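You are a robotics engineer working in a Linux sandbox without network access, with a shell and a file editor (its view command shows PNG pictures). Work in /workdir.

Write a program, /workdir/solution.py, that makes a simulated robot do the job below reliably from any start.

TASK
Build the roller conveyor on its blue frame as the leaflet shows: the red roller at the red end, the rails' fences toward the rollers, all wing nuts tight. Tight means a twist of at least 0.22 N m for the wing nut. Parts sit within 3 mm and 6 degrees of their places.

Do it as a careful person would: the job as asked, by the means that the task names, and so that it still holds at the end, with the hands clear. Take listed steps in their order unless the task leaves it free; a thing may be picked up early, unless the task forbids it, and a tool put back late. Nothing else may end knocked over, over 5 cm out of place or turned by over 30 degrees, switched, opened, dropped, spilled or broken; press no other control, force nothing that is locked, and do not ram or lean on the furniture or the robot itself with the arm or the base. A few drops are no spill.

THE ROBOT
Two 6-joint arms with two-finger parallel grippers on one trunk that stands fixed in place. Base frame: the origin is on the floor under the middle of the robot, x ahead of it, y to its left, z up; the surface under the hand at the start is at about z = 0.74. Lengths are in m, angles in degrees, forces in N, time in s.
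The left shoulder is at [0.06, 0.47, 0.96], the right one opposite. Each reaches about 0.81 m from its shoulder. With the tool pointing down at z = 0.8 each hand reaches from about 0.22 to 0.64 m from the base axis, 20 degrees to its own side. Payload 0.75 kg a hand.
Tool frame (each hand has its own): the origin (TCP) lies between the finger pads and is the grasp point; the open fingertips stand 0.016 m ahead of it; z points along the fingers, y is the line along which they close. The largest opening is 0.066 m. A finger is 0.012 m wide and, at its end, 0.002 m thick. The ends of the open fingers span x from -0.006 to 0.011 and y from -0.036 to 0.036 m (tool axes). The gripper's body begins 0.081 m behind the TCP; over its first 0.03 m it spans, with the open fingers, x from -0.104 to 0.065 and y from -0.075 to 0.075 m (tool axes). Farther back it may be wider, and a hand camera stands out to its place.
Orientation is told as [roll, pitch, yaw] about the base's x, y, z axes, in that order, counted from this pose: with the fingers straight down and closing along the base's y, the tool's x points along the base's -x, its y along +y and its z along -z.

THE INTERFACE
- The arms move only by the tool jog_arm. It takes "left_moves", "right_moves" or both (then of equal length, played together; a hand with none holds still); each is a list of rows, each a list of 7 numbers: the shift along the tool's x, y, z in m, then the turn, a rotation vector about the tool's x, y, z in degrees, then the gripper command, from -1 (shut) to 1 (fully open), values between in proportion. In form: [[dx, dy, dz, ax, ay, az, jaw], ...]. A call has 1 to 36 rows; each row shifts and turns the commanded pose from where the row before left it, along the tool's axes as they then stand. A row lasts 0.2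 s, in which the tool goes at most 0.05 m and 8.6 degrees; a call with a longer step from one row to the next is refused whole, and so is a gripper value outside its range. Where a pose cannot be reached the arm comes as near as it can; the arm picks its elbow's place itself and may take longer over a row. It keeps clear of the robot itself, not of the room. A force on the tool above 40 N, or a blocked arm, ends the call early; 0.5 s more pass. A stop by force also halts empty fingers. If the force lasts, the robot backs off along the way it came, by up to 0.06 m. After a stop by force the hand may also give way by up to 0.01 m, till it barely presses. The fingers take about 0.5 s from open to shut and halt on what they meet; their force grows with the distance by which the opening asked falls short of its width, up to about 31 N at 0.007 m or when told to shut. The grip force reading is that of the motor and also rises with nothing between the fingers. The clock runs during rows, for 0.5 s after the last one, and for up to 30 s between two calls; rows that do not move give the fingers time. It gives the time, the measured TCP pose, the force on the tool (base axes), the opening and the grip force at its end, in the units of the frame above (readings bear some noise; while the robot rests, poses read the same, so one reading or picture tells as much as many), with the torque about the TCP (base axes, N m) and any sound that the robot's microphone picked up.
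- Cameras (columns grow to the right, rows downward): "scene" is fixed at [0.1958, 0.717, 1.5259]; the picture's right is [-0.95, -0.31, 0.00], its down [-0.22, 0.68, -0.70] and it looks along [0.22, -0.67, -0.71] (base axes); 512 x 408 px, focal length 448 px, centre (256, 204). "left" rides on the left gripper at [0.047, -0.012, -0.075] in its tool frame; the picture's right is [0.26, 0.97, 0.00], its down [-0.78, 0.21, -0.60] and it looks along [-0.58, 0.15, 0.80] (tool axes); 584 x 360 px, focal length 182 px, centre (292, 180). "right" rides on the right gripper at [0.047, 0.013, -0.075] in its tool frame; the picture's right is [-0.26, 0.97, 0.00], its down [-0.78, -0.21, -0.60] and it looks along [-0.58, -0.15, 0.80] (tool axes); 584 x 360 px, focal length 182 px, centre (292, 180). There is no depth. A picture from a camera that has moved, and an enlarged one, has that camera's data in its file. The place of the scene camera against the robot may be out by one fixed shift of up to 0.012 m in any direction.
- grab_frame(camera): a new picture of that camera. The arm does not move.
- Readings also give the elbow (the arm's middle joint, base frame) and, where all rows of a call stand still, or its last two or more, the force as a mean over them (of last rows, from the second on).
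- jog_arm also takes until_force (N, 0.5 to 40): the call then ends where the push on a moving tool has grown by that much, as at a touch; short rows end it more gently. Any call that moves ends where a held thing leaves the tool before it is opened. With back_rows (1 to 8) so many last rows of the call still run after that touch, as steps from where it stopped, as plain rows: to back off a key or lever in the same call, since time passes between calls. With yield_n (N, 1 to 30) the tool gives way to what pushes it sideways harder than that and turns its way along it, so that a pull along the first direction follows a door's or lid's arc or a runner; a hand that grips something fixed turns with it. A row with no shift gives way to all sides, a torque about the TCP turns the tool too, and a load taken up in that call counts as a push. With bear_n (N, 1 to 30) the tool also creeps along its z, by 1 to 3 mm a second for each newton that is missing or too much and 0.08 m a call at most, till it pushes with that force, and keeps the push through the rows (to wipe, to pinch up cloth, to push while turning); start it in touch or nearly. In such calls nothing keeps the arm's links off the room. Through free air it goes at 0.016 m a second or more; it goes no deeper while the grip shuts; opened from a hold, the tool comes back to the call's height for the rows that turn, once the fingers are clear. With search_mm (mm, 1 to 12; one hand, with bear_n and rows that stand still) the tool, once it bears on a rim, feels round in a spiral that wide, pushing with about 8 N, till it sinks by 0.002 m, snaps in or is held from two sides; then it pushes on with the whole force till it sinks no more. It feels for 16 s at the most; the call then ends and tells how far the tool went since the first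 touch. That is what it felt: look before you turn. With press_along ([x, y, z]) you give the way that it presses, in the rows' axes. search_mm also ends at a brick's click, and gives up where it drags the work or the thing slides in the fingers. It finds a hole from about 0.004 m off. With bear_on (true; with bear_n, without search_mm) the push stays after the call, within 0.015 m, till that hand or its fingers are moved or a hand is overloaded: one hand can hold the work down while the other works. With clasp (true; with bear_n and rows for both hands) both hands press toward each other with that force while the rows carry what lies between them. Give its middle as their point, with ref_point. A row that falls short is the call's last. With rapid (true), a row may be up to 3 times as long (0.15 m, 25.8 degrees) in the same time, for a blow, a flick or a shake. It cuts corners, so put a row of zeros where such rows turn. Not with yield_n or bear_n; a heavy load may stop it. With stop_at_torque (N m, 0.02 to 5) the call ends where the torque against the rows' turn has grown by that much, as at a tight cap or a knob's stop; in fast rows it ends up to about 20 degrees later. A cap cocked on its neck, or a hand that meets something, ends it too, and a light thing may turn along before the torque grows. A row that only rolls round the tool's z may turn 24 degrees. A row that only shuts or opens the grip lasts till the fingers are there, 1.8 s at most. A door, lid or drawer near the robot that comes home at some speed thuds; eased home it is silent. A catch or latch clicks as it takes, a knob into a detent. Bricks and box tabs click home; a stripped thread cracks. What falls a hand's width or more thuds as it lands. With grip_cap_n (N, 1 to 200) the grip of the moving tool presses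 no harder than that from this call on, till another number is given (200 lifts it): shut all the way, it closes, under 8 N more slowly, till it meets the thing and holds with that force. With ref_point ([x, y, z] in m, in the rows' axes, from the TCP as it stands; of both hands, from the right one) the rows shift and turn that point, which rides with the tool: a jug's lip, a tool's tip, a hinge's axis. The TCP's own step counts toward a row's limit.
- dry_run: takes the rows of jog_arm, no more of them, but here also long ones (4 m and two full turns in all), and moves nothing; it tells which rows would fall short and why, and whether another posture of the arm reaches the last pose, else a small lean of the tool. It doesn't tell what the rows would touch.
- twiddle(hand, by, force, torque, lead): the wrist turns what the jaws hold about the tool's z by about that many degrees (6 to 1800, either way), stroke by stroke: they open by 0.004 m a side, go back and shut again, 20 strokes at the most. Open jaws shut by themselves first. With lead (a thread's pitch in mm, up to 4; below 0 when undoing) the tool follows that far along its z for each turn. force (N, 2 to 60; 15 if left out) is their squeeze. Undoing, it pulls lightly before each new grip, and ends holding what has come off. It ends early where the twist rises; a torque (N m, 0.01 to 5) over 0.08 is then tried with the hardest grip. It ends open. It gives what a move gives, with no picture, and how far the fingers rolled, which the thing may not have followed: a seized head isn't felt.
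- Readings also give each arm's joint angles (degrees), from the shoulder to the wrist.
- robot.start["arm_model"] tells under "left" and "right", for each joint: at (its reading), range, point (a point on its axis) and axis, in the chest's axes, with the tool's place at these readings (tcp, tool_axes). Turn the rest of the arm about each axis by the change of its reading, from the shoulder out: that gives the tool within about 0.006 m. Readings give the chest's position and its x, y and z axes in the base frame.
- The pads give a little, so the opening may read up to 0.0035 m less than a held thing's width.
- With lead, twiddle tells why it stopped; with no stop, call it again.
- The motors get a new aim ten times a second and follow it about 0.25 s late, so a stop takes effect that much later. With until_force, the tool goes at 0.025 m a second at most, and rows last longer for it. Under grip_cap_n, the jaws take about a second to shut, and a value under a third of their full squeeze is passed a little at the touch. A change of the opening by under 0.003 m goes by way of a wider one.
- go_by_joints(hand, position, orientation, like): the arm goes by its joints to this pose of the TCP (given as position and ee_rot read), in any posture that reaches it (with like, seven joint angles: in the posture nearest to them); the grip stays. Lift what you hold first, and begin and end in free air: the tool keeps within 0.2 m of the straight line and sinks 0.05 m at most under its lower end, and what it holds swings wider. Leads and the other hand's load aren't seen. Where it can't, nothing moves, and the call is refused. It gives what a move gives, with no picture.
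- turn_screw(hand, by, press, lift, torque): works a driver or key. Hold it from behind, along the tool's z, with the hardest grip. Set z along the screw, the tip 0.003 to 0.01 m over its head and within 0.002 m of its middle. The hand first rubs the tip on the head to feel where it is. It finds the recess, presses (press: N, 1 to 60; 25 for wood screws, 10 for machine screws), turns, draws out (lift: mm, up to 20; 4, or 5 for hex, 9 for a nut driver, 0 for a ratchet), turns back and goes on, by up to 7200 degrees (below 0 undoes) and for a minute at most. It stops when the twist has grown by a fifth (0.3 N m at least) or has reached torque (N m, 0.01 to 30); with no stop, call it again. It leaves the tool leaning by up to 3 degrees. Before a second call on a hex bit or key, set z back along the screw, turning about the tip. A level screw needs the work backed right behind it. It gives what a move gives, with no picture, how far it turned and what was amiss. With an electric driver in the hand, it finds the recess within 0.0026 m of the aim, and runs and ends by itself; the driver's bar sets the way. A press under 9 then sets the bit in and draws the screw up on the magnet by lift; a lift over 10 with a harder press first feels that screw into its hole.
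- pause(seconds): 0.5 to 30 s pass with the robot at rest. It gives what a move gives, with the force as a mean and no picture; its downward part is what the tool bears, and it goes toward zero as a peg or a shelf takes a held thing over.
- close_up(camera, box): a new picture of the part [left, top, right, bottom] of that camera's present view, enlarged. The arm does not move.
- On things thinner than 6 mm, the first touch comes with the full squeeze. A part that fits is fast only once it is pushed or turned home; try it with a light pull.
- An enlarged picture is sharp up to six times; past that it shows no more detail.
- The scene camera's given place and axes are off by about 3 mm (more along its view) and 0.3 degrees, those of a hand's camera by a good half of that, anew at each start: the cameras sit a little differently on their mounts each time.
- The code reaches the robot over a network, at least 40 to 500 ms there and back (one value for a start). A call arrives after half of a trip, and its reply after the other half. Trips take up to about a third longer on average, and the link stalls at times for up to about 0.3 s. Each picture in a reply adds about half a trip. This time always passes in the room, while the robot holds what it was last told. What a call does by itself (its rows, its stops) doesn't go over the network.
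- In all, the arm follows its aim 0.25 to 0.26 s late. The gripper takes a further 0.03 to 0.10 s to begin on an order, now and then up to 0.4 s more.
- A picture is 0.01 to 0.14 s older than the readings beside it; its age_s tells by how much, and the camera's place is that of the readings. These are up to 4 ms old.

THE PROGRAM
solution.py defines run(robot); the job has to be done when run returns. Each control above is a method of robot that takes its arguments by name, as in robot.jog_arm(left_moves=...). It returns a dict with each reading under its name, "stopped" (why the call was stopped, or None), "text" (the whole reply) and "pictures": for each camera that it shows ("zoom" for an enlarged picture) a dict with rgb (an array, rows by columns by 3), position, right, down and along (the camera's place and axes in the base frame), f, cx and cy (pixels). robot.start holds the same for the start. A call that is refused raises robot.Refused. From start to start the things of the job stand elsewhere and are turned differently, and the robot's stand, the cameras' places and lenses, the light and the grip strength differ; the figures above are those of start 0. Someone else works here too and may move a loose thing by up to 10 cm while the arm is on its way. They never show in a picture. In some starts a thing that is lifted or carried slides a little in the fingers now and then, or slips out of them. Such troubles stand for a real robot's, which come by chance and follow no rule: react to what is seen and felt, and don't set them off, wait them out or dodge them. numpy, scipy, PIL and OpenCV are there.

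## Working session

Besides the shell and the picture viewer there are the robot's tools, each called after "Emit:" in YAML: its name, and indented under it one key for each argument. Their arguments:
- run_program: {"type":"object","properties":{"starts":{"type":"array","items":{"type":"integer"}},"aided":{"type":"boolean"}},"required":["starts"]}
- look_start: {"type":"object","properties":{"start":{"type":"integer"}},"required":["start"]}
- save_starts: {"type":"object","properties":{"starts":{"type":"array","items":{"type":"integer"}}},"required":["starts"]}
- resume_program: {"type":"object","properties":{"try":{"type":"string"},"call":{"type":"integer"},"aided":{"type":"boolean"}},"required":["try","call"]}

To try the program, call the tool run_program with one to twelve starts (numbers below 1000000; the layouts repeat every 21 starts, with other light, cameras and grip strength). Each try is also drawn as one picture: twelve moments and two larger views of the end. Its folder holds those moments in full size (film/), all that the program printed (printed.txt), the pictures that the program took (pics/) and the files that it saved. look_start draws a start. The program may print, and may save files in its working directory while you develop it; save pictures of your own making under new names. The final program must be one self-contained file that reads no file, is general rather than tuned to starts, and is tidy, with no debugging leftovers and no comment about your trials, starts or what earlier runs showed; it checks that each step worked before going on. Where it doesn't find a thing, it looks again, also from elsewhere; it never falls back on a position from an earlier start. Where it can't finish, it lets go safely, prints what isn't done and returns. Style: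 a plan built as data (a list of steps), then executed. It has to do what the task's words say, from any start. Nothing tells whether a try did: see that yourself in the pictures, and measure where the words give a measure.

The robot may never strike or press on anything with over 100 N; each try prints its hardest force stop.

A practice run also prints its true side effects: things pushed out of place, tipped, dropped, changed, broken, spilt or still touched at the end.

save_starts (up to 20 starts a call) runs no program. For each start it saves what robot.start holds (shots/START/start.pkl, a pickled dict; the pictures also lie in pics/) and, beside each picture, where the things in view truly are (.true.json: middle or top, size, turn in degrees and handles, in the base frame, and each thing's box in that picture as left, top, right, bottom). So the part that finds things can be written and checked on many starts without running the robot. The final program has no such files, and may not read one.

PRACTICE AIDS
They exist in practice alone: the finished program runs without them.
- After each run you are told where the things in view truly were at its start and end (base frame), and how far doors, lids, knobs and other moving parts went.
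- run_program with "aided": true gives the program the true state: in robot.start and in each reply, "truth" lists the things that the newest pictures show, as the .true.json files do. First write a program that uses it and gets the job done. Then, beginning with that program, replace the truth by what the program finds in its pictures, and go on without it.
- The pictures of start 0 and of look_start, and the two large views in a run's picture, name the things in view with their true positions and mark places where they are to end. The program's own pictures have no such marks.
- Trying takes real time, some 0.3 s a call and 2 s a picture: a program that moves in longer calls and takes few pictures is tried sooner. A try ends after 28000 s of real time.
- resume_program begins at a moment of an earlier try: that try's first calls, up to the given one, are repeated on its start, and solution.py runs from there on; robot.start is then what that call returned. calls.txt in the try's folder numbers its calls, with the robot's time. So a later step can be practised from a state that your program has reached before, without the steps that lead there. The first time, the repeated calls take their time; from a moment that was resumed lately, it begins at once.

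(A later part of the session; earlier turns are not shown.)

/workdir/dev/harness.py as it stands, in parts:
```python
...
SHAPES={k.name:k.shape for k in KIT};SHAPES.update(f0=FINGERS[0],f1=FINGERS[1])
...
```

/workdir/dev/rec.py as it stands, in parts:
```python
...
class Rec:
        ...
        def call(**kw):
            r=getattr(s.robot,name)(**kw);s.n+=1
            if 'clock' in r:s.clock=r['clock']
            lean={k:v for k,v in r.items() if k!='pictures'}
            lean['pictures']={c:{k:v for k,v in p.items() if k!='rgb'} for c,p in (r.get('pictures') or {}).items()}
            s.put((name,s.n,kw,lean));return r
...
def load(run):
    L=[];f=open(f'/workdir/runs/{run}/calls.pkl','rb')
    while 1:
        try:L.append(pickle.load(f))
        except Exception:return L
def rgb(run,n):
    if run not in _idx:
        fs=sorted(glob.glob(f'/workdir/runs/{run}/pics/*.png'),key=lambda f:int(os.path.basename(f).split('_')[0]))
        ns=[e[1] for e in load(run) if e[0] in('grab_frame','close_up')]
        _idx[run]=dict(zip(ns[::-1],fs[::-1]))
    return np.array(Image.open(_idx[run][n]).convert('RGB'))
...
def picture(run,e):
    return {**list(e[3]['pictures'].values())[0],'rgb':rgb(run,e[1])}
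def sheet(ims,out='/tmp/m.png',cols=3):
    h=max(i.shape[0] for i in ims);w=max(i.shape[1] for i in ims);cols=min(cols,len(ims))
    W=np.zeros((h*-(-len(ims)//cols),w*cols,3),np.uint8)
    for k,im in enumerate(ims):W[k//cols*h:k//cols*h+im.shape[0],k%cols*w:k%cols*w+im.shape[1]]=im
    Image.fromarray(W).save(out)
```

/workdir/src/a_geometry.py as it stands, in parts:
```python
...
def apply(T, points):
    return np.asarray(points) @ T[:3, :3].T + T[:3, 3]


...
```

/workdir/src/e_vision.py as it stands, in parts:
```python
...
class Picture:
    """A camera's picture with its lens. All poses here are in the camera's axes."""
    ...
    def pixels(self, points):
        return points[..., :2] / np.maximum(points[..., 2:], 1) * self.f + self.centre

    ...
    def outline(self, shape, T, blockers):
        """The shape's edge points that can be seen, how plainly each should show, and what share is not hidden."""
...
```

```bash
cd /workdir && cat dev/rec.py dev/steps.py dev/plot.py mont.py; grep identify runs/011_start8/log.txt; echo; grep identify runs/011_start19/log.txt
```

```text
"""dev only: records calls, replays logs"""
import pickle, glob, os, time, numpy as np
from PIL import Image
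class Rec:
    def __init__(s,robot):
        s.robot=robot;s.start=robot.start;s.Refused=robot.Refused;s.n=0;s.f=open('calls.pkl','wb')
        s.put(('start',0,{},robot.start))
    def put(s,e):pickle.dump(e,s.f);s.f.flush()
    def note(s,kind,**kw):s.put((kind,s.n,kw,None))
    def __getattr__(s,name):
        if name.startswith('__'):raise AttributeError(name)
        def call(**kw):
            r=getattr(s.robot,name)(**kw);s.n+=1
            if 'clock' in r:s.clock=r['clock']
            lean={k:v for k,v in r.items() if k!='pictures'}
            lean['pictures']={c:{k:v for k,v in p.items() if k!='rgb'} for c,p in (r.get('pictures') or {}).items()}
            s.put((name,s.n,kw,lean));return r
        return call
def load(run):
    L=[];f=open(f'/workdir/runs/{run}/calls.pkl','rb')
    while 1:
        try:L.append(pickle.load(f))
        except Exception:return L
def rgb(run,n):
    if run not in _idx:
        fs=sorted(glob.glob(f'/workdir/runs/{run}/pics/*.png'),key=lambda f:int(os.path.basename(f).split('_')[0]))
        ns=[e[1] for e in load(run) if e[0] in('grab_frame','close_up')]
        _idx[run]=dict(zip(ns[::-1],fs[::-1]))
    return np.array(Image.open(_idx[run][n]).convert('RGB'))
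_idx={}
def picture(run,e):
    return {**list(e[3]['pictures'].values())[0],'rgb':rgb(run,e[1])}
def sheet(ims,out='/tmp/m.png',cols=3):
    h=max(i.shape[0] for i in ims);w=max(i.shape[1] for i in ims);cols=min(cols,len(ims))
    W=np.zeros((h*-(-len(ims)//cols),w*cols,3),np.uint8)
    for k,im in enumerate(ims):W[k//cols*h:k//cols*h+im.shape[0],k%cols*w:k%cols*w+im.shape[1]]=im
    Image.fromarray(W).save(out)
import sys;sys.path.insert(0,'/workdir/dev')
from conv import *
from rec import *
np.set_printoptions(precision=2,suppress=True,linewidth=200)
def rd(r,h):
    T=pose(*(np.array(r[h+'_position'])*1000-740*UP));T[:3,:3]=Rotation.from_euler('xyz',r[h+'_ee_rot'],degrees=True).as_matrix()*[-1,1,-1];return T
def series(run,h):
    L=load(run);sh=np.array([60,470 if h=='left' else -470,220.]);C=rd(L[0][3],h);out=[]
    for e in L:
        if e[0]=='jog_arm' and h+'_moves' in e[2]:
            for r in e[2][h+'_moves']:C=moved(C,np.array(r[:6])*[1e3,1e3,1e3,DEG,DEG,DEG])
            T=rd(e[3],h);out.append((C,T,joints_for(sh,C)[0]/DEG,joints_for(sh,T)[0]/DEG,e[3]['clock'],e[3][h+'_moment'],e[3][h+'_ft_force'],len(e[2][h+'_moves'])))
    return [np.array(x) for x in zip(*out)]
def overlay(p,items,blockers=(),k=1):
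    im=cv2.resize(p.rgb.astype(np.uint8),None,fx=k,fy=k,interpolation=cv2.INTER_CUBIC)
    for shape,T,*col in items:
        i=p.outline(shape,T,blockers)[0]
        for u,v in (p.pixels(apply(T,shape.points[i]))+.5)*k-.5:cv2.circle(im,(int(u*16),int(v*16)),10,col[0] if col else(0,255,0),-1,cv2.LINE_AA,4)
    return im
class Fake:
    def __init__(s,start):s.start=start
LAST=[]
_track=Picture.track
def track(s,shape,expected,cov,blockers,*a,**k):
    t=time.time();r=_track(s,shape,expected,cov,blockers,*a,**k);d=between(expected,r.T)
    LAST.append((s,shape,expected,r,blockers,d@np.linalg.solve(cov,d),time.time()-t));return r
Picture.track=track
import numpy as np,cv2
COL=[(0,0,255),(0,150,0),(255,0,0),(0,150,200),(200,0,200),(0,0,0)]
def panel(series,title='',w=300,h=230,line=True):
    im=np.full((h,w,3),255,np.uint8)
    X=np.concatenate([s[0] for s in series]);Y=np.concatenate([s[1] for s in series]);x0,x1,y0,y1=X.min(),X.max(),Y.min(),Y.max()
    f=lambda x,y:(int(10+(x-x0)/(x1-x0+1e-9)*(w-20)),int(h-18-(y-y0)/(y1-y0+1e-9)*(h-36)))
    if y0<0<y1:cv2.line(im,f(x0,0),f(x1,0),(200,200,200))
    for s,c in zip(series,COL):
        p=[f(*a) for a in zip(*s)]
        if line:cv2.polylines(im,[np.array(p)],False,c,1,cv2.LINE_AA)
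        for a in p:cv2.circle(im,a,2,c,-1)
    cv2.putText(im,title,(5,12),0,.42,(0,0,0),1,cv2.LINE_AA);cv2.putText(im,f'x {x0:.2f}..{x1:.2f}  y {y0:.2f}..{y1:.2f}',(5,h-4),0,.42,(0,0,0),1,cv2.LINE_AA);cv2.rectangle(im,(0,0),(w-1,h-1),(150,150,150))
    return im
import sys
from PIL import Image
def mont(files,out,cols=3,scale=1.0,rot=0):
    ims=[Image.open(f).convert('RGB') for f in files]
    if rot: ims=[i.rotate(rot) for i in ims]
    ims=[i.resize((int(i.width*scale),int(i.height*scale)),Image.LANCZOS) for i in ims]
    w=max(i.width for i in ims);h=max(i.height for i in ims)
    cols=min(cols,len(ims))
    rows=(len(ims)+cols-1)//cols
    W=Image.new('RGB',(w*cols,h*rows))
    for k,im in enumerate(ims): W.paste(im,((k%cols)*w,(k//cols)*h))
    W.save(out)
if __name__=='__main__':
    mont(sys.argv[5:],sys.argv[1],int(sys.argv[2]),float(sys.argv[3]),int(sys.argv[4]))
1 14 25s   identify steel roller [684.  60.] [0.28] other 0
1 15 25s   identify steel roller [ 420. -309.] [0.04] other 0
1 16 25s   identify saddle bush [561. -63.] [0.29 0.29 0.46 0.87] other 0.29
1 17 25s   identify saddle bush [402. -45.] [0.31 0.34 0.37 0.86] other 0.27
1 18 25s   identify saddle bush [495. -30.] [0.28 0.3  0.89 0.89] other 0.30
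1 19 25s   identify saddle bush [ 468. -174.] [0.27 0.27 0.28 0.84] other 0.27
1 20 25s   identify saddle bush [ 462. -219.] [0.23 0.28 0.37 0.76] other 0.23
1 21 25s   identify wing nut [ 492. -135.] [0.31 0.31 0.33 0.68] other 0.26
1 22 25s   identify wing nut [477. -78.] [0.25 0.26 0.3  0.6 ] other 0.25
1 23 25s   identify wing nut [ 585. -165.] [0.26 0.27 0.29 0.43] other 0.27
1 24 25s   identify wing nut [756.  63.] [0.2  0.21 0.22 0.27] other 0.22
1 25 25s   identify saddle bush [ 402. -267.] [0.06 0.08 0.1  0.2 ] other 0.10
1 26 25s   identify wing nut [663.  51.] [0.16 0.16 0.18 0.21] other 0.15
1 29 38s   identify guide rail [315. 102.] [0.52 0.77] other 0
1 30 38s   identify guide rail [249.  99.] [0.55 0.74] other 0
1 31 38s   identify steel roller [ 282. -486.] [0.03] other 0
1 32 38s   identify saddle bush [ 315. -186.] [0.26 0.27 0.32 0.67] other 0.27
1 33 38s   identify wing nut [ 357. -108.] [0.27 0.31 0.35 0.57] other 0.25
1 34 38s   identify wing nut [477. -78.] [0.22 0.24 0.3  0.55] other 0.22
1 35 38s   identify wing nut [ 585. -165.] [0.31 0.33 0.39 0.42] other 0.27
1 36 38s   identify wing nut [ 489. -135.] [0.28 0.28 0.3  0.39] other 0.28
1 37 38s   identify saddle bush [ 288. -231.] [0.26 0.28 0.32 0.83] other 0.32
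1 40 48s   identify steel roller [ 222. -357.] [0.07] other 0
1 41 48s   identify steel roller [ 594. -366.] [0.05] other 0
1 42 48s   identify saddle bush [ 312. -186.] [0.29 0.29 0.5  0.91] other 0.29
1 43 48s   identify saddle bush [ 207. -294.] [0.15 0.17 0.2  0.32] other 0.17
1 44 48s   identify saddle bush [ 618. -297.] [0.23 0.29 0.31 0.32] other 0.19
1 47 55s   identify steel roller [ 222. -396.] [0.05] other 0
1 48 55s   identify steel roller [ 594. -621.] [0.] other 0
1 49 55s   identify steel roller [ 264. -360.] [0.31] other 0
1 50 55s   identify wing nut [ 207. -327.] [0.03 0.03 0.04 0.04] other 0.02
1 51 55s   identify saddle bush [ 231. -315.] [0.04 0.04 0.04 0.05] other 0.04
1 52 55s   identify saddle bush [ 261. -318.] [0.08 0.09 0.09 0.1 ] other 0.09
1 53 55s   identify saddle bush [ 288. -321.] [0.05 0.14 0.14 0.32] other 0.05
1 56 65s   identify steel roller [ 801. -342.] [0.02] other 0
1 57 65s   identify wing nut [ 489. -138.] [0.2  0.21 0.25 0.27] other 0.19
1 58 65s   identify wing nut [483. -81.] [0.23 0.23 0.23 0.43] other 0.23
1 59 65s   identify saddle bush [ 405. -285.] [0.24 0.25 0.26 0.3 ] other 0.24
1 60 65s   identify wing nut [ 837. -282.] [0.2  0.21 0.23 0.29] other 0.23
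1 63 72s   identify steel roller [ 573. -342.] [0.05] other 0
1 64 72s   identify steel roller [ 612. -303.] [0.3] other 0
1 65 72s   identify steel roller [ 573. -561.] [0.01] other 0
1 66 72s   identify wing nut [ 591. -171.] [0.18 0.18 0.21 0.48] other 0.14
1 67 72s   identify wing nut [ 564. -282.] [0.07 0.08 0.1  0.19] other 0.10
1 68 72s   identify saddle bush [ 564. -624.] [0.   0.   0.   0.01] other 0.00
1 69 72s   identify saddle bush [ 588. -282.] [0.13 0.14 0.14 0.21] other 0.14
1 72 80s   identify steel roller [669.  75.] [0.07] other 0
1 73 80s   identify steel roller [ 567. -312.] [0.03] other 0
1 74 80s   identify steel roller [ 663. -363.] [0.] other 0
1 75 80s   identify steel roller [ 588. -276.] [0.3] other 0
1 76 80s   identify wing nut [576. 126.] [0.31 0.33 0.38 0.4 ] other 0.38
1 77 80s   identify wing nut [ 588. -165.] [0.21 0.25 0.29 0.49] other 0.18
1 78 80s   identify wing nut [648. 150.] [0.12 0.12 0.13 0.15] other 0.12
1 79 80s   identify wing nut [741.  60.] [0.   0.05 0.07 0.09] other 0.05
1 80 80s   identify saddle bush [579. 147.] [0.25 0.25 0.3  0.32] other 0.22
1 94 114s   identify steel roller [ 444. -252.] [0.33] other 0
1 95 114s   identify steel roller [612. 345.] [0.38] other 0
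1 96 114s   identify steel roller [492. 408.] [0.17] other 0
1 97 114s   identify saddle bush [576. 138.] [0.37 0.46 0.83 0.83] other 0.37
1 98 114s   identify wing nut [477. -72.] [0.25 0.31 0.34 0.61] other 0.23
1 99 114s   identify wing nut [429. 402.] [0.27 0.29 0.29 0.35] other 0.29
1 100 114s   identify wing nut [ 492. -126.] [0.27 0.31 0.37 0.45] other 0.19
1 101 114s   identify wing nut [507. 471.] [0.13 0.14 0.15 0.17] other 0.15
1 102 114s   identify saddle bush [609. 432.] [0.15 0.16 0.16 0.26] other 0.16
1 103 114s   identify wing nut [495. 399.] [0.23 0.24 0.28 0.3 ] other 0.28
1 106 124s   identify guide rail [252. 105.] [0.48 0.54] other 0
1 107 124s   identify guide rail [252. 279.] [0.23 0.28] other 0
1 108 124s   identify guide rail [252. -69.] [0.2  0.25] other 0
1 109 124s   identify red roller [345. 447.] [0.77] other 0
1 110 124s   identify steel roller [276. 435.] [0.38] other 0
1 111 124s   identify steel roller [636. 135.] [0.27] other 0
1 112 124s   identify steel roller [417. 438.] [0.79] other 0
1 113 124s   identify wing nut [ 264. -255.] [0.07 0.07 0.11 0.14] other 0.07
1 114 124s   identify saddle bush [279. 390.] [0.24 0.27 0.29 0.42] other 0.29
1 115 124s   identify saddle bush [276. 522.] [0.16 0.17 0.17 0.2 ] other 0.17
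1 116 124s   identify wing nut [666.  60.] [0.23 0.24 0.26 0.27] other 0.26
1 119 136s   identify guide rail [252. 117.] [0.49 0.91] other 0
1 120 136s   identify steel roller [492. 444.] [0.79] other 0
1 121 136s   identify steel roller [603. 402.] [0.35] other 0
1 122 136s   identify steel roller [276. 432.] [0.4] other 0
1 123 136s   identify wing nut [309. 723.] [0.22 0.26 0.26 0.28] other 0.26
1 124 136s   identify wing nut [423. 783.] [0.21 0.24 0.26 0.29] other 0.24
1 125 136s   identify saddle bush [390. 843.] [0.17 0.19 0.2  0.23] other 0.20
1 126 136s   identify wing nut [282. 369.] [0.14 0.14 0.16 0.17] other 0.14
1 129 144s   identify steel roller [279. 423.] [0.88] other 0
1 130 144s   identify saddle bush [312. 687.] [0.32 0.33 0.34 0.39] other 0.32
1 131 144s   identify wing nut [522. 786.] [0.21 0.22 0.28 0.31] other 0.28
1 132 144s   identify wing nut [396. 855.] [0.2  0.21 0.22 0.27] other 0.22
1 133 144s   identify saddle bush [627. 762.] [0.27 0.28 0.28 0.44] other 0.27
1 136 153s   identify wing nut [477. -63.] [0.27 0.34 0.34 0.51] other 0.22
1 137 153s   identify saddle bush [504. 753.] [0.2  0.21 0.26 0.33] other 0.21
1 138 153s   identify wing nut [498. 675.] [0.24 0.25 0.26 0.27] other 0.26
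1 141 158s   identify saddle bush [714.  21.] [0.27 0.28 0.29 0.37] other 0.28
1 142 158s   identify wing nut [813. 573.] [0.11 0.11 0.12 0.14] other 0.11
1 143 158s   identify wing nut [669.  66.] [0.13 0.13 0.17 0.18] other 0.13
1 144 158s   identify wing nut [612. 456.] [0.1  0.11 0.12 0.15] other 0.11
1 145 158s   identify wing nut [633. 306.] [0.25 0.26 0.27 0.28] other 0.24
1 148 165s   identify wing nut [ 588. -153.] [0.23 0.24 0.3  0.48] other 0.17
1 149 165s   identify saddle bush [783.  39.] [0.22 0.23 0.24 0.28] other 0.24
1 150 165s   identify saddle bush [639. 420.] [0.27 0.3  0.31 0.43] other 0.31
1 151 165s   identify wing nut [729.  51.] [0.22 0.22 0.22 0.26] other 0.22
1 152 165s   identify wing nut [666.  60.] [0.16 0.16 0.21 0.22] other 0.21

1 14 25s   identify guide rail [441.  51.] [0.67 0.79] other 0
1 15 25s   identify guide rail [444. 225.] [0.   0.24] other 0
1 16 25s   identify guide rail [ 438. -123.] [0.   0.28] other 0
1 17 25s   identify steel roller [738. -87.] [0.44] other 0
1 18 25s   identify steel roller [ 534. -411.] [0.29] other 0
1 19 25s   identify saddle bush [441. 288.] [0.27 0.28 0.28 0.34] other 0.28
1 20 25s   identify wing nut [516. 276.] [0.23 0.23 0.27 0.27] other 0.20
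1 21 25s   identify saddle bush [ 603. -273.] [0.37 0.42 0.46 0.77] other 0.36
1 22 25s   identify saddle bush [ 546. -300.] [0.3  0.34 0.36 0.79] other 0.29
1 23 25s   identify saddle bush [ 645. -357.] [0.34 0.35 0.35 0.91] other 0.35
1 24 25s   identify wing nut [ 531. -240.] [0.31 0.32 0.33 0.66] other 0.25
1 25 25s   identify saddle bush [ 615. -417.] [0.18 0.19 0.19 0.32] other 0.19
1 26 25s   identify saddle bush [ 489. -192.] [0.32 0.32 0.35 0.9 ] other 0.35
1 27 25s   identify wing nut [765.  -3.] [0.14 0.15 0.15 0.16] other 0.11
1 28 25s   identify wing nut [ 762. -144.] [0.23 0.29 0.39 0.4 ] other 0.39
1 29 25s   identify saddle bush [ 501. -306.] [0.28 0.3  0.33 0.91] other 0.28
1 32 36s   identify guide rail [357.  18.] [0.55 0.76] other 0
1 33 36s   identify steel roller [267. 198.] [0.02] other 0
1 34 36s   identify steel roller [ 267. -240.] [0.27] other 0
1 35 36s   identify steel roller [ 267. -147.] [0.27] other 0
1 36 36s   identify steel roller [ 291. -483.] [0.01] other 0
1 37 36s   identify steel roller [267. -54.] [0.08] other 0
1 38 36s   identify saddle bush [ 381. -249.] [0.3  0.32 0.32 0.87] other 0.32
1 39 36s   identify wing nut [ 348. -348.] [0.25 0.26 0.27 0.28] other 0.24
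1 40 36s   identify saddle bush [ 633. -186.] [0.41 0.44 0.48 0.86] other 0.41
1 43 44s   identify steel roller [ 600. -495.] [0.08] other 0
1 44 44s   identify steel roller [ 273. -114.] [0.29] other 0
1 45 44s   identify saddle bush [ 456. -390.] [0.33 0.4  0.87 0.87] other 0.40
1 48 49s   identify steel roller [ 270. -372.] [0.3] other 0
1 49 49s   identify steel roller [ 600. -645.] [0.01] other 0
1 50 49s   identify wing nut [ 288. -288.] [0.07 0.08 0.08 0.1 ] other 0.06
1 51 49s   identify saddle bush [ 252. -285.] [0.   0.   0.01 0.01] other 0.00
1 54 56s   identify steel roller [ 750. -450.] [0.3] other 0
1 55 56s   identify steel roller [ 420. -477.] [0.03] other 0
1 56 56s   identify wing nut [ 543. -249.] [0.34 0.37 0.37 0.65] other 0.25
1 57 56s   identify saddle bush [ 798. -159.] [0.16 0.17 0.18 0.24] other 0.18
1 60 61s   identify steel roller [ 576. -477.] [0.04] other 0
1 61 61s   identify saddle bush [ 840. -165.] [0.15 0.17 0.17 0.18] other 0.17
1 62 61s   identify wing nut [ 564. -429.] [0.06 0.07 0.07 0.11] other 0.07
1 63 61s   identify wing nut [ 675. -258.] [0.24 0.24 0.27 0.64] other 0.23
1 66 66s   identify steel roller [753. -81.] [0.36] other 0
1 67 66s   identify steel roller [735.  -6.] [0.09] other 0
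1 68 66s   identify steel roller [ 789. -129.] [0.36] other 0
1 69 66s   identify steel roller [ 714. -111.] [0.11] other 0
1 70 66s   identify saddle bush [ 648. -423.] [0.12 0.13 0.15 0.17] other 0.13
1 71 66s   identify wing nut [ 672. -252.] [0.27 0.37 0.38 0.54] other 0.23
1 72 66s   identify wing nut [771.   6.] [0.17 0.17 0.18 0.2 ] other 0.17
1 86 97s   identify red roller [492. 333.] [0.74] other 0
1 87 97s   identify red roller [510. 408.] [0.1] other 0
1 88 97s   identify steel roller [744.  75.] [0.31] other 0
1 89 97s   identify steel roller [564. 330.] [0.29] other 0
1 90 97s   identify steel roller [423. 318.] [0.23] other 0
1 91 97s   identify steel roller [633. 345.] [0.21] other 0
1 92 97s   identify wing nut [ 528. -228.] [0.27 0.3  0.38 0.57] other 0.25
1 93 97s   identify saddle bush [501. 279.] [0.19 0.19 0.2  0.21] other 0.20
1 94 97s   identify wing nut [420. 282.] [0.21 0.22 0.24 0.25] other 0.18
1 95 97s   identify wing nut [582. 414.] [0.12 0.13 0.13 0.15] other 0.10
1 98 104s   identify steel roller [261. 435.] [0.3] other 0
1 99 104s   identify steel roller [417. 339.] [0.33] other 0
1 100 104s   identify steel roller [ 258. -189.] [0.02] other 0
1 101 104s   identify wing nut [432. 408.] [0.15 0.15 0.16 0.19] other 0.13
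1 102 104s   identify saddle bush [ 282. -273.] [0.11 0.13 0.13 0.13] other 0.11
1 103 104s   identify wing nut [276. 537.] [0.09 0.1  0.11 0.14] other 0.11
1 106 112s   identify red roller [495. 327.] [0.66] other 0
1 107 112s   identify red roller [459. 354.] [0.13] other 0
1 108 112s   identify steel roller [579. 330.] [0.25] other 0
1 109 112s   identify wing nut [597. 255.] [0.23 0.24 0.25 0.28] other 0.22
1 110 112s   identify saddle bush [495. 768.] [0.18 0.21 0.22 0.22] other 0.22
1 113 118s   identify steel roller [393. 957.] [0.27] other 0
1 114 118s   identify steel roller [540. 741.] [0.15] other 0
1 115 118s   identify steel roller [546. 639.] [0.2] other 0
1 116 118s   identify saddle bush [621. 648.] [0.24 0.24 0.25 0.32] other 0.25
1 117 118s   identify saddle bush [522. 636.] [0.29 0.31 0.33 0.35] other 0.33
1 118 118s   identify wing nut [639. 756.] [0.32 0.42 0.42 0.46] other 0.42
1 119 118s   identify wing nut [573. 636.] [0.2  0.2  0.21 0.21] other 0.20
1 122 126s   identify red roller [489. 330.] [0.47] other 0
1 123 126s   identify red roller [471. 258.] [0.08] other 0
1 124 126s   identify red roller [513. 258.] [0.07] other 0
1 125 126s   identify steel roller [633. 330.] [0.8] other 0
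1 126 126s   identify steel roller [771. 216.] [0.23] other 0
1 127 126s   identify steel roller [417. 327.] [0.32] other 0
1 128 126s   identify steel roller [564. 336.] [0.33] other 0
1 129 126s   identify saddle bush [408. 573.] [0.27 0.31 0.31 0.34] other 0.31
1 130 126s   identify wing nut [606. 711.] [0.16 0.17 0.18 0.2 ] other 0.18
1 131 126s   identify saddle bush [615. 651.] [0.23 0.23 0.24 0.24] other 0.23
1 132 126s   identify saddle bush [501. 753.] [0.24 0.25 0.33 0.38] other 0.24
1 133 126s   identify wing nut [528. 642.] [0.21 0.23 0.24 0.25] other 0.24
1 134 126s   identify saddle bush [417. 267.] [0.17 0.18 0.21 0.22] other 0.21
1 137 134s   identify steel roller [564. 330.] [0.24] other 0
1 138 134s   identify steel roller [804. 264.] [0.3] other 0
1 139 134s   identify wing nut [618. 654.] [0.15 0.21 0.23 0.25] other 0.12
1 140 134s   identify wing nut [570. 270.] [0.13 0.14 0.15 0.21] other 0.11
1 141 134s   identify wing nut [567. 390.] [0.21 0.21 0.25 0.27] other 0.13
1 142 134s   identify wing nut [774. 612.] [0.08 0.1  0.12 0.16] other 0.07
1 145 141s   identify steel roller [756. 183.] [0.14] other 0
1 146 141s   identify steel roller [747.  63.] [0.35] other 0
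1 147 141s   identify steel roller [570. 309.] [0.] other 0
1 148 141s   identify steel roller [720. -24.] [0.11] other 0
1 149 141s   identify wing nut [774. 264.] [0.22 0.22 0.24 0.25] other 0.18
1 150 141s   identify wing nut [570. 285.] [0.16 0.17 0.18 0.19] other 0.17
1 151 141s   identify wing nut [579. 354.] [0.11 0.12 0.12 0.13] other 0.12
1 152 141s   identify wing nut [750. -42.] [0.17 0.18 0.22 0.3 ] other 0.17
1 153 141s   identify wing nut [576. 333.] [0.11 0.11 0.12 0.12] other 0.11
```

View /workdir/start0/pics/000_scene.png

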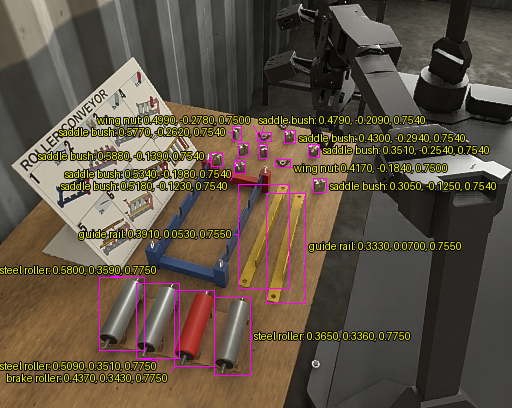

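```bash
cd /workdir && cat > dev/show.py <<'EOF'
"""show.py run call[,call...] [cols] : overlays of the fits noted at these calls (raw with r suffix)"""
import sys;sys.path.insert(0,'/workdir/dev')
from harness import *
from rec import *
def overlay(p,items,blockers=(),k=1,im=None):
    if im is None:im=cv2.resize(p.rgb.astype(np.uint8),None,fx=k,fy=k,interpolation=cv2.INTER_CUBIC)
    for shape,T,*col in items:
        i=p.outline(shape,T,blockers)[0]
        for u,v in (p.pixels(apply(T,shape.points[i]))+.5)*k-.5:cv2.circle(im,(int(u*16),int(v*16)),10,col[0] if col else(0,255,0),-1,cv2.LINE_AA,4)
    return im
def show(run,calls,cols=3,out='/tmp/m.png',scale=1):
    L=load(run);pics={e[1]:e for e in L if e[0] in('grab_frame','close_up')};ims=[]
    for c in calls:
        raw=str(c).endswith('r');n=int(str(c).rstrip('r'));n=max(k for k in pics if k<=n);p=Picture(picture(run,pics[n]));im=p.rgb.astype(np.uint8).copy();y=14
        cv2.putText(im,f'{n}',(4,y),0,.5,(255,255,0),1,cv2.LINE_AA)
        for e in L:
            if e[0]=='fit' and e[1]==n and not raw:
                k=e[2];bl=[(SHAPES[s],T) for s,T in k['blockers']]
                if k.get('T0') is not None and k['quality']<.6:overlay(p,[(SHAPES[k['kind']],k['T0'],(255,0,255))],bl,im=im)
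                overlay(p,[(SHAPES[k['kind']],k['T'])],bl,im=im);cv2.putText(im,f"{k['tag']} {k['quality']:.2f}",(44,y),0,.5,(255,255,0),1,cv2.LINE_AA);y+=15
        ims.append(im if scale==1 else cv2.resize(im,None,fx=scale,fy=scale,interpolation=cv2.INTER_AREA))
    sheet(ims,out,cols)
if __name__=='__main__':show(sys.argv[1],sys.argv[2].split(','),int(sys.argv[3]) if len(sys.argv)>3 else 3,scale=float(sys.argv[4]) if len(sys.argv)>4 else 1)
EOF
export OMP_NUM_THREADS=1 OPENBLAS_NUM_THREADS=1; python dev/show.py 011_start8 21,22,23,33,35,36,58,66,98 3
```

```text
(no output)
```

View /tmp/m.png

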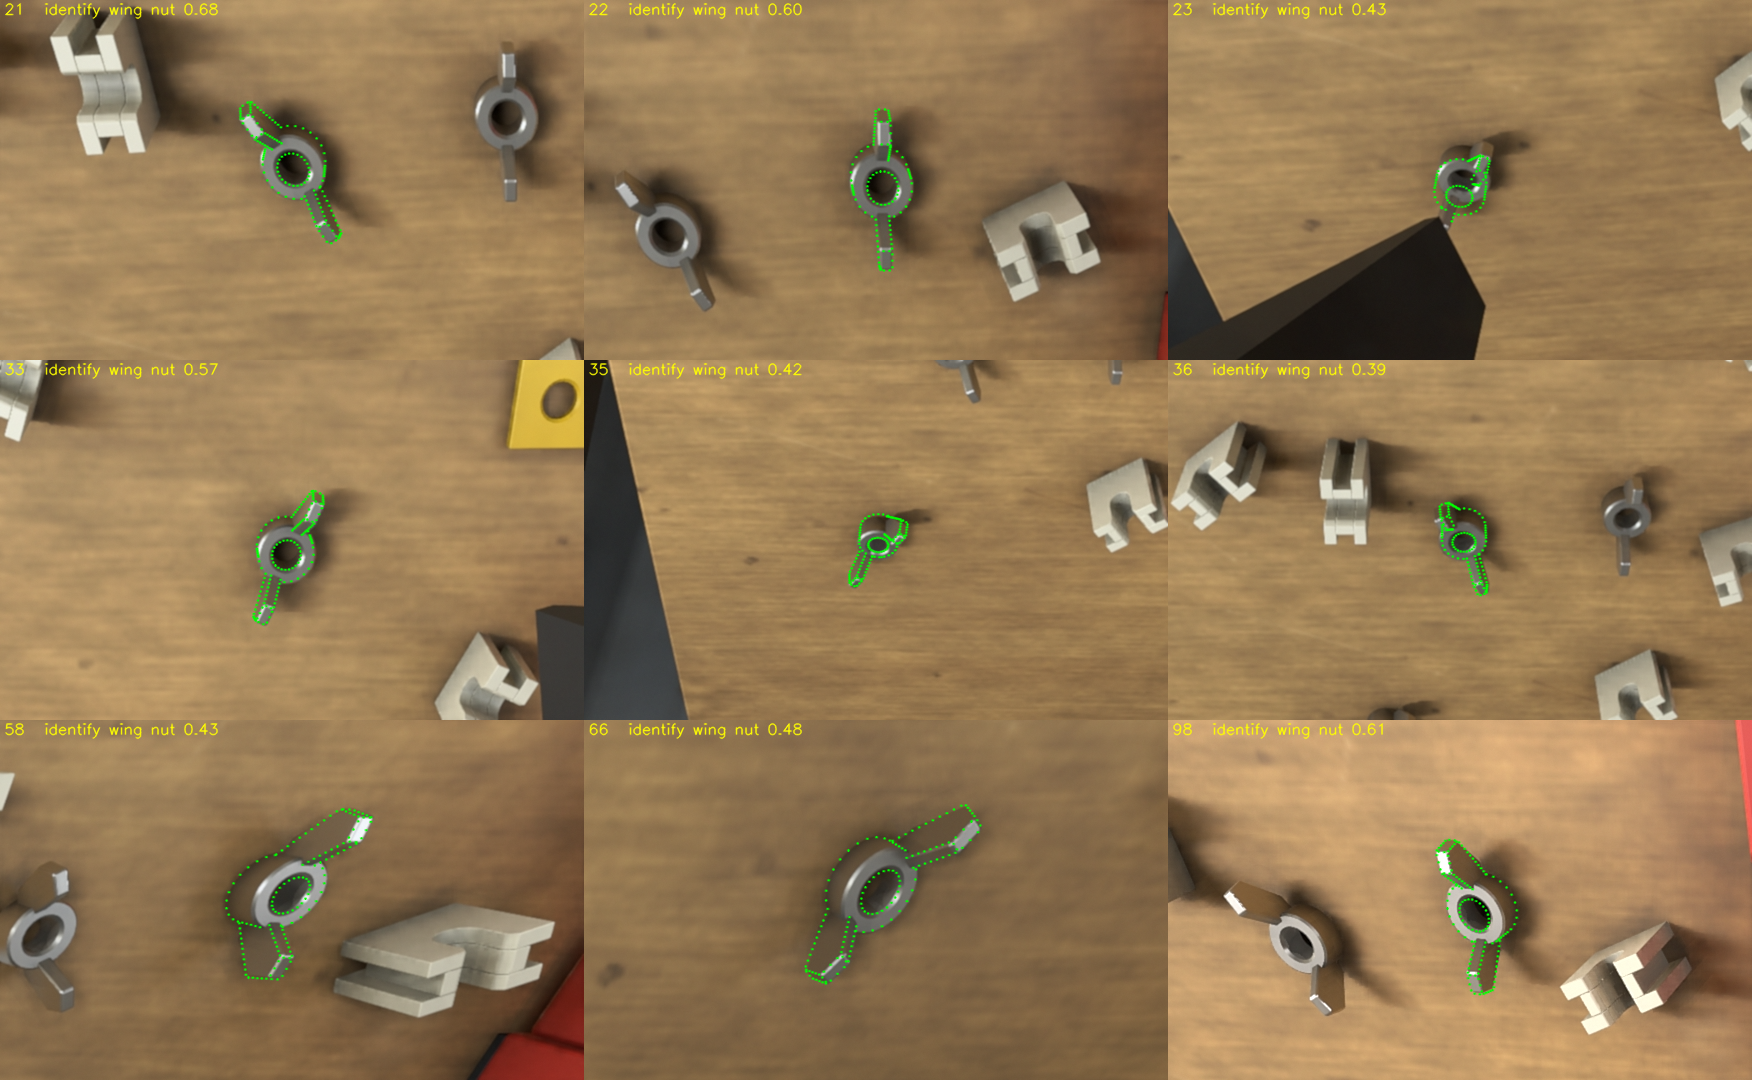

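```bash
cd /workdir && export OMP_NUM_THREADS=1 OPENBLAS_NUM_THREADS=1; python dev/show.py 011_start19 86,89,90,99,106,122,125,128,137 3
```

```text
(no output)
```

View /tmp/m.png

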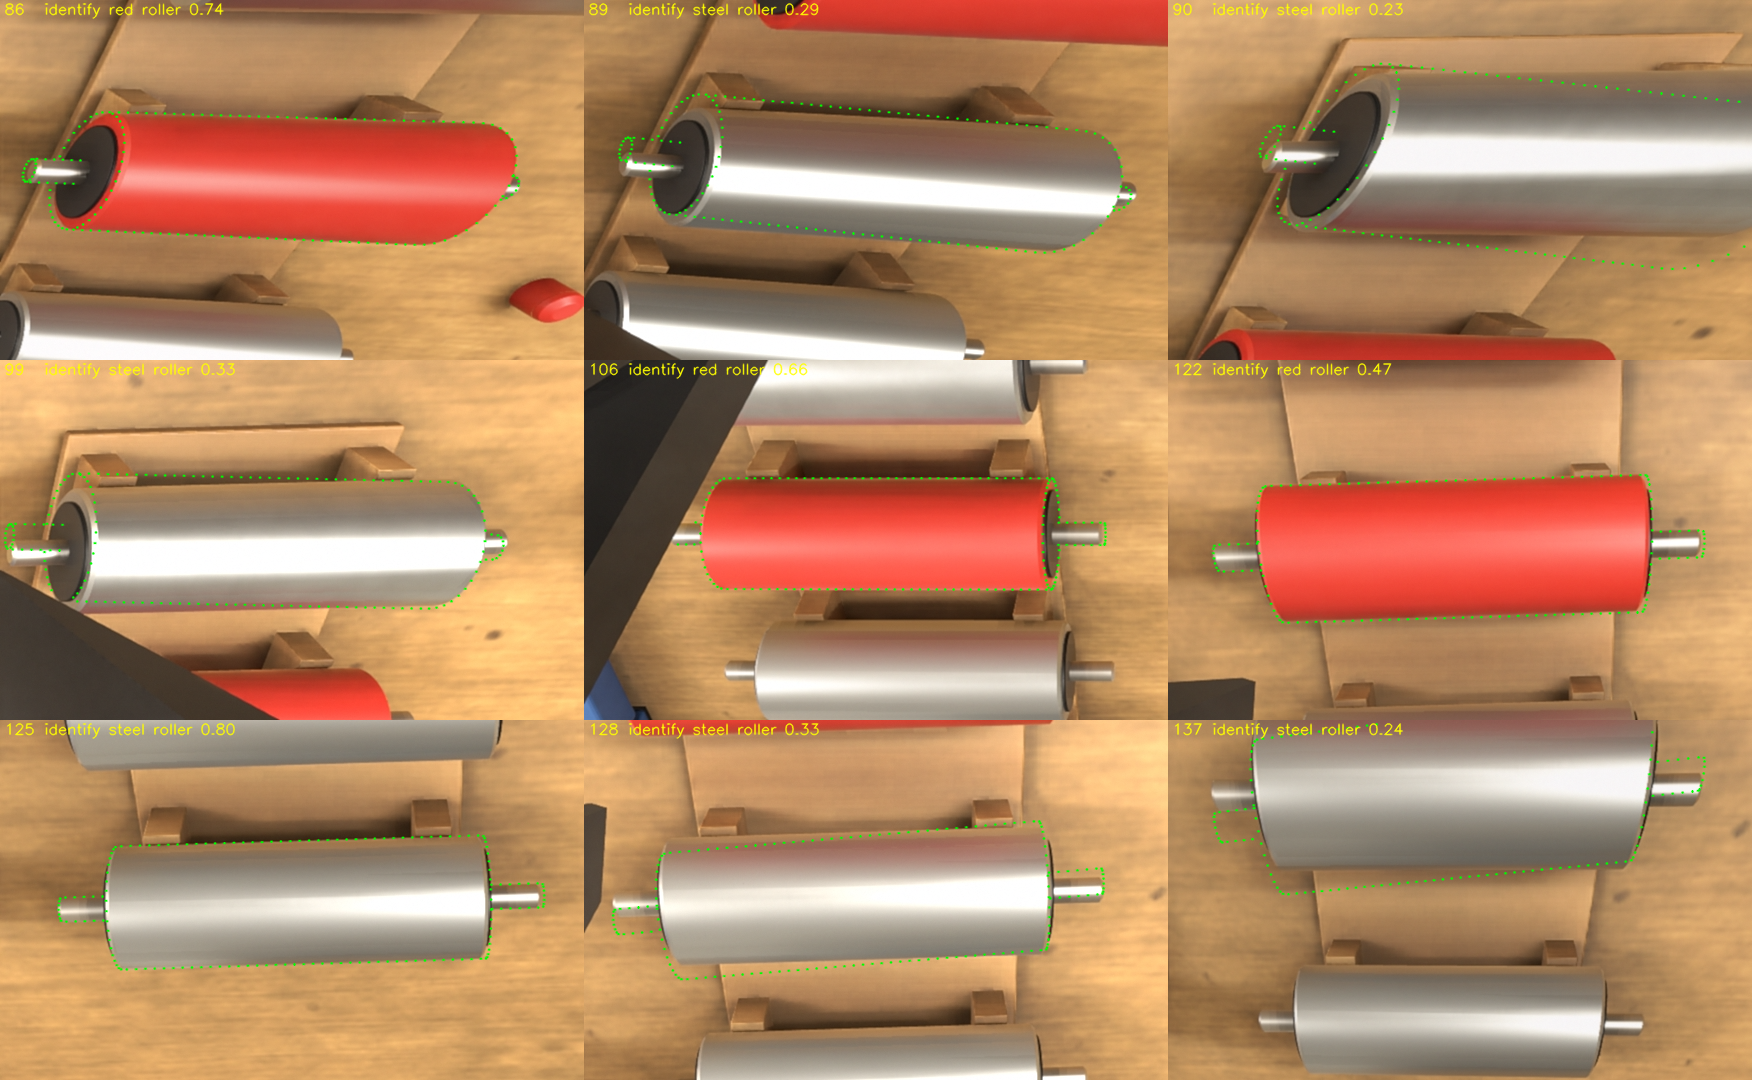

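```bash
cd /workdir && export OMP_NUM_THREADS=1 OPENBLAS_NUM_THREADS=1; cat > /tmp/a.py <<'EOF'
import sys;sys.path.insert(0,'/workdir/dev')
from show import *
def crop(run,n,x,y,w=180,h=180,k=3):
    im=rgb(run,n)[max(0,y-h//2):y+h//2,max(0,x-w//2):x+w//2];return cv2.resize(im,None,fx=k,fy=k,interpolation=cv2.INTER_CUBIC)
sheet([crop('011_start8',58,300,175),crop('011_start8',66,310,175),crop('011_start8',98,300,195),crop('011_start19',90,150,150),crop('011_start19',106,480,175),crop('011_start19',125,490,175)])
EOF
python /tmp/a.py; python - <<'EOF'
import json,glob
d=json.load(open(glob.glob('/workdir/shots/0/pics/*scene.true.json')[0]))
s=set()
for t in (d if isinstance(d,list) else d.get('things',d)):
    if t['name'] not in s:s.add(t['name']);print(t)
EOF
```

```text
{'name': 'saddle bush', 'centre': [0.43, -0.294, 0.754], 'size': [0.026, 0.014, 0.028], 'yaw': 36.0, 'tilt': 0, 'foot_top_z': [0.74, 0.767], 'box': [284, 130, 295, 143]}
{'name': 'steel roller', 'centre': [0.365, 0.336, 0.775], 'size': [0.04, 0.156, 0.04], 'yaw': 6.0, 'tilt': 0, 'foot_top_z': [0.755, 0.795], 'box': [214, 297, 250, 375]}
{'name': 'brake roller', 'centre': [0.437, 0.343, 0.775], 'size': [0.04, 0.156, 0.04], 'yaw': 6.0, 'tilt': 0, 'foot_top_z': [0.755, 0.795], 'box': [174, 290, 214, 366]}
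{'name': 'guide rail', 'centre': [0.391, 0.053, 0.755], 'size': [0.32, 0.024, 0.03], 'yaw': -90.0, 'tilt': 0, 'foot_top_z': [0.74, 0.77], 'box': [238, 184, 289, 288]}
{'name': 'wing nut', 'centre': [0.417, -0.184, 0.75], 'size': [0.039, 0.017, 0.02], 'yaw': -162.0, 'tilt': 0, 'foot_top_z': [0.74, 0.76], 'box': [275, 159, 290, 167]}
```

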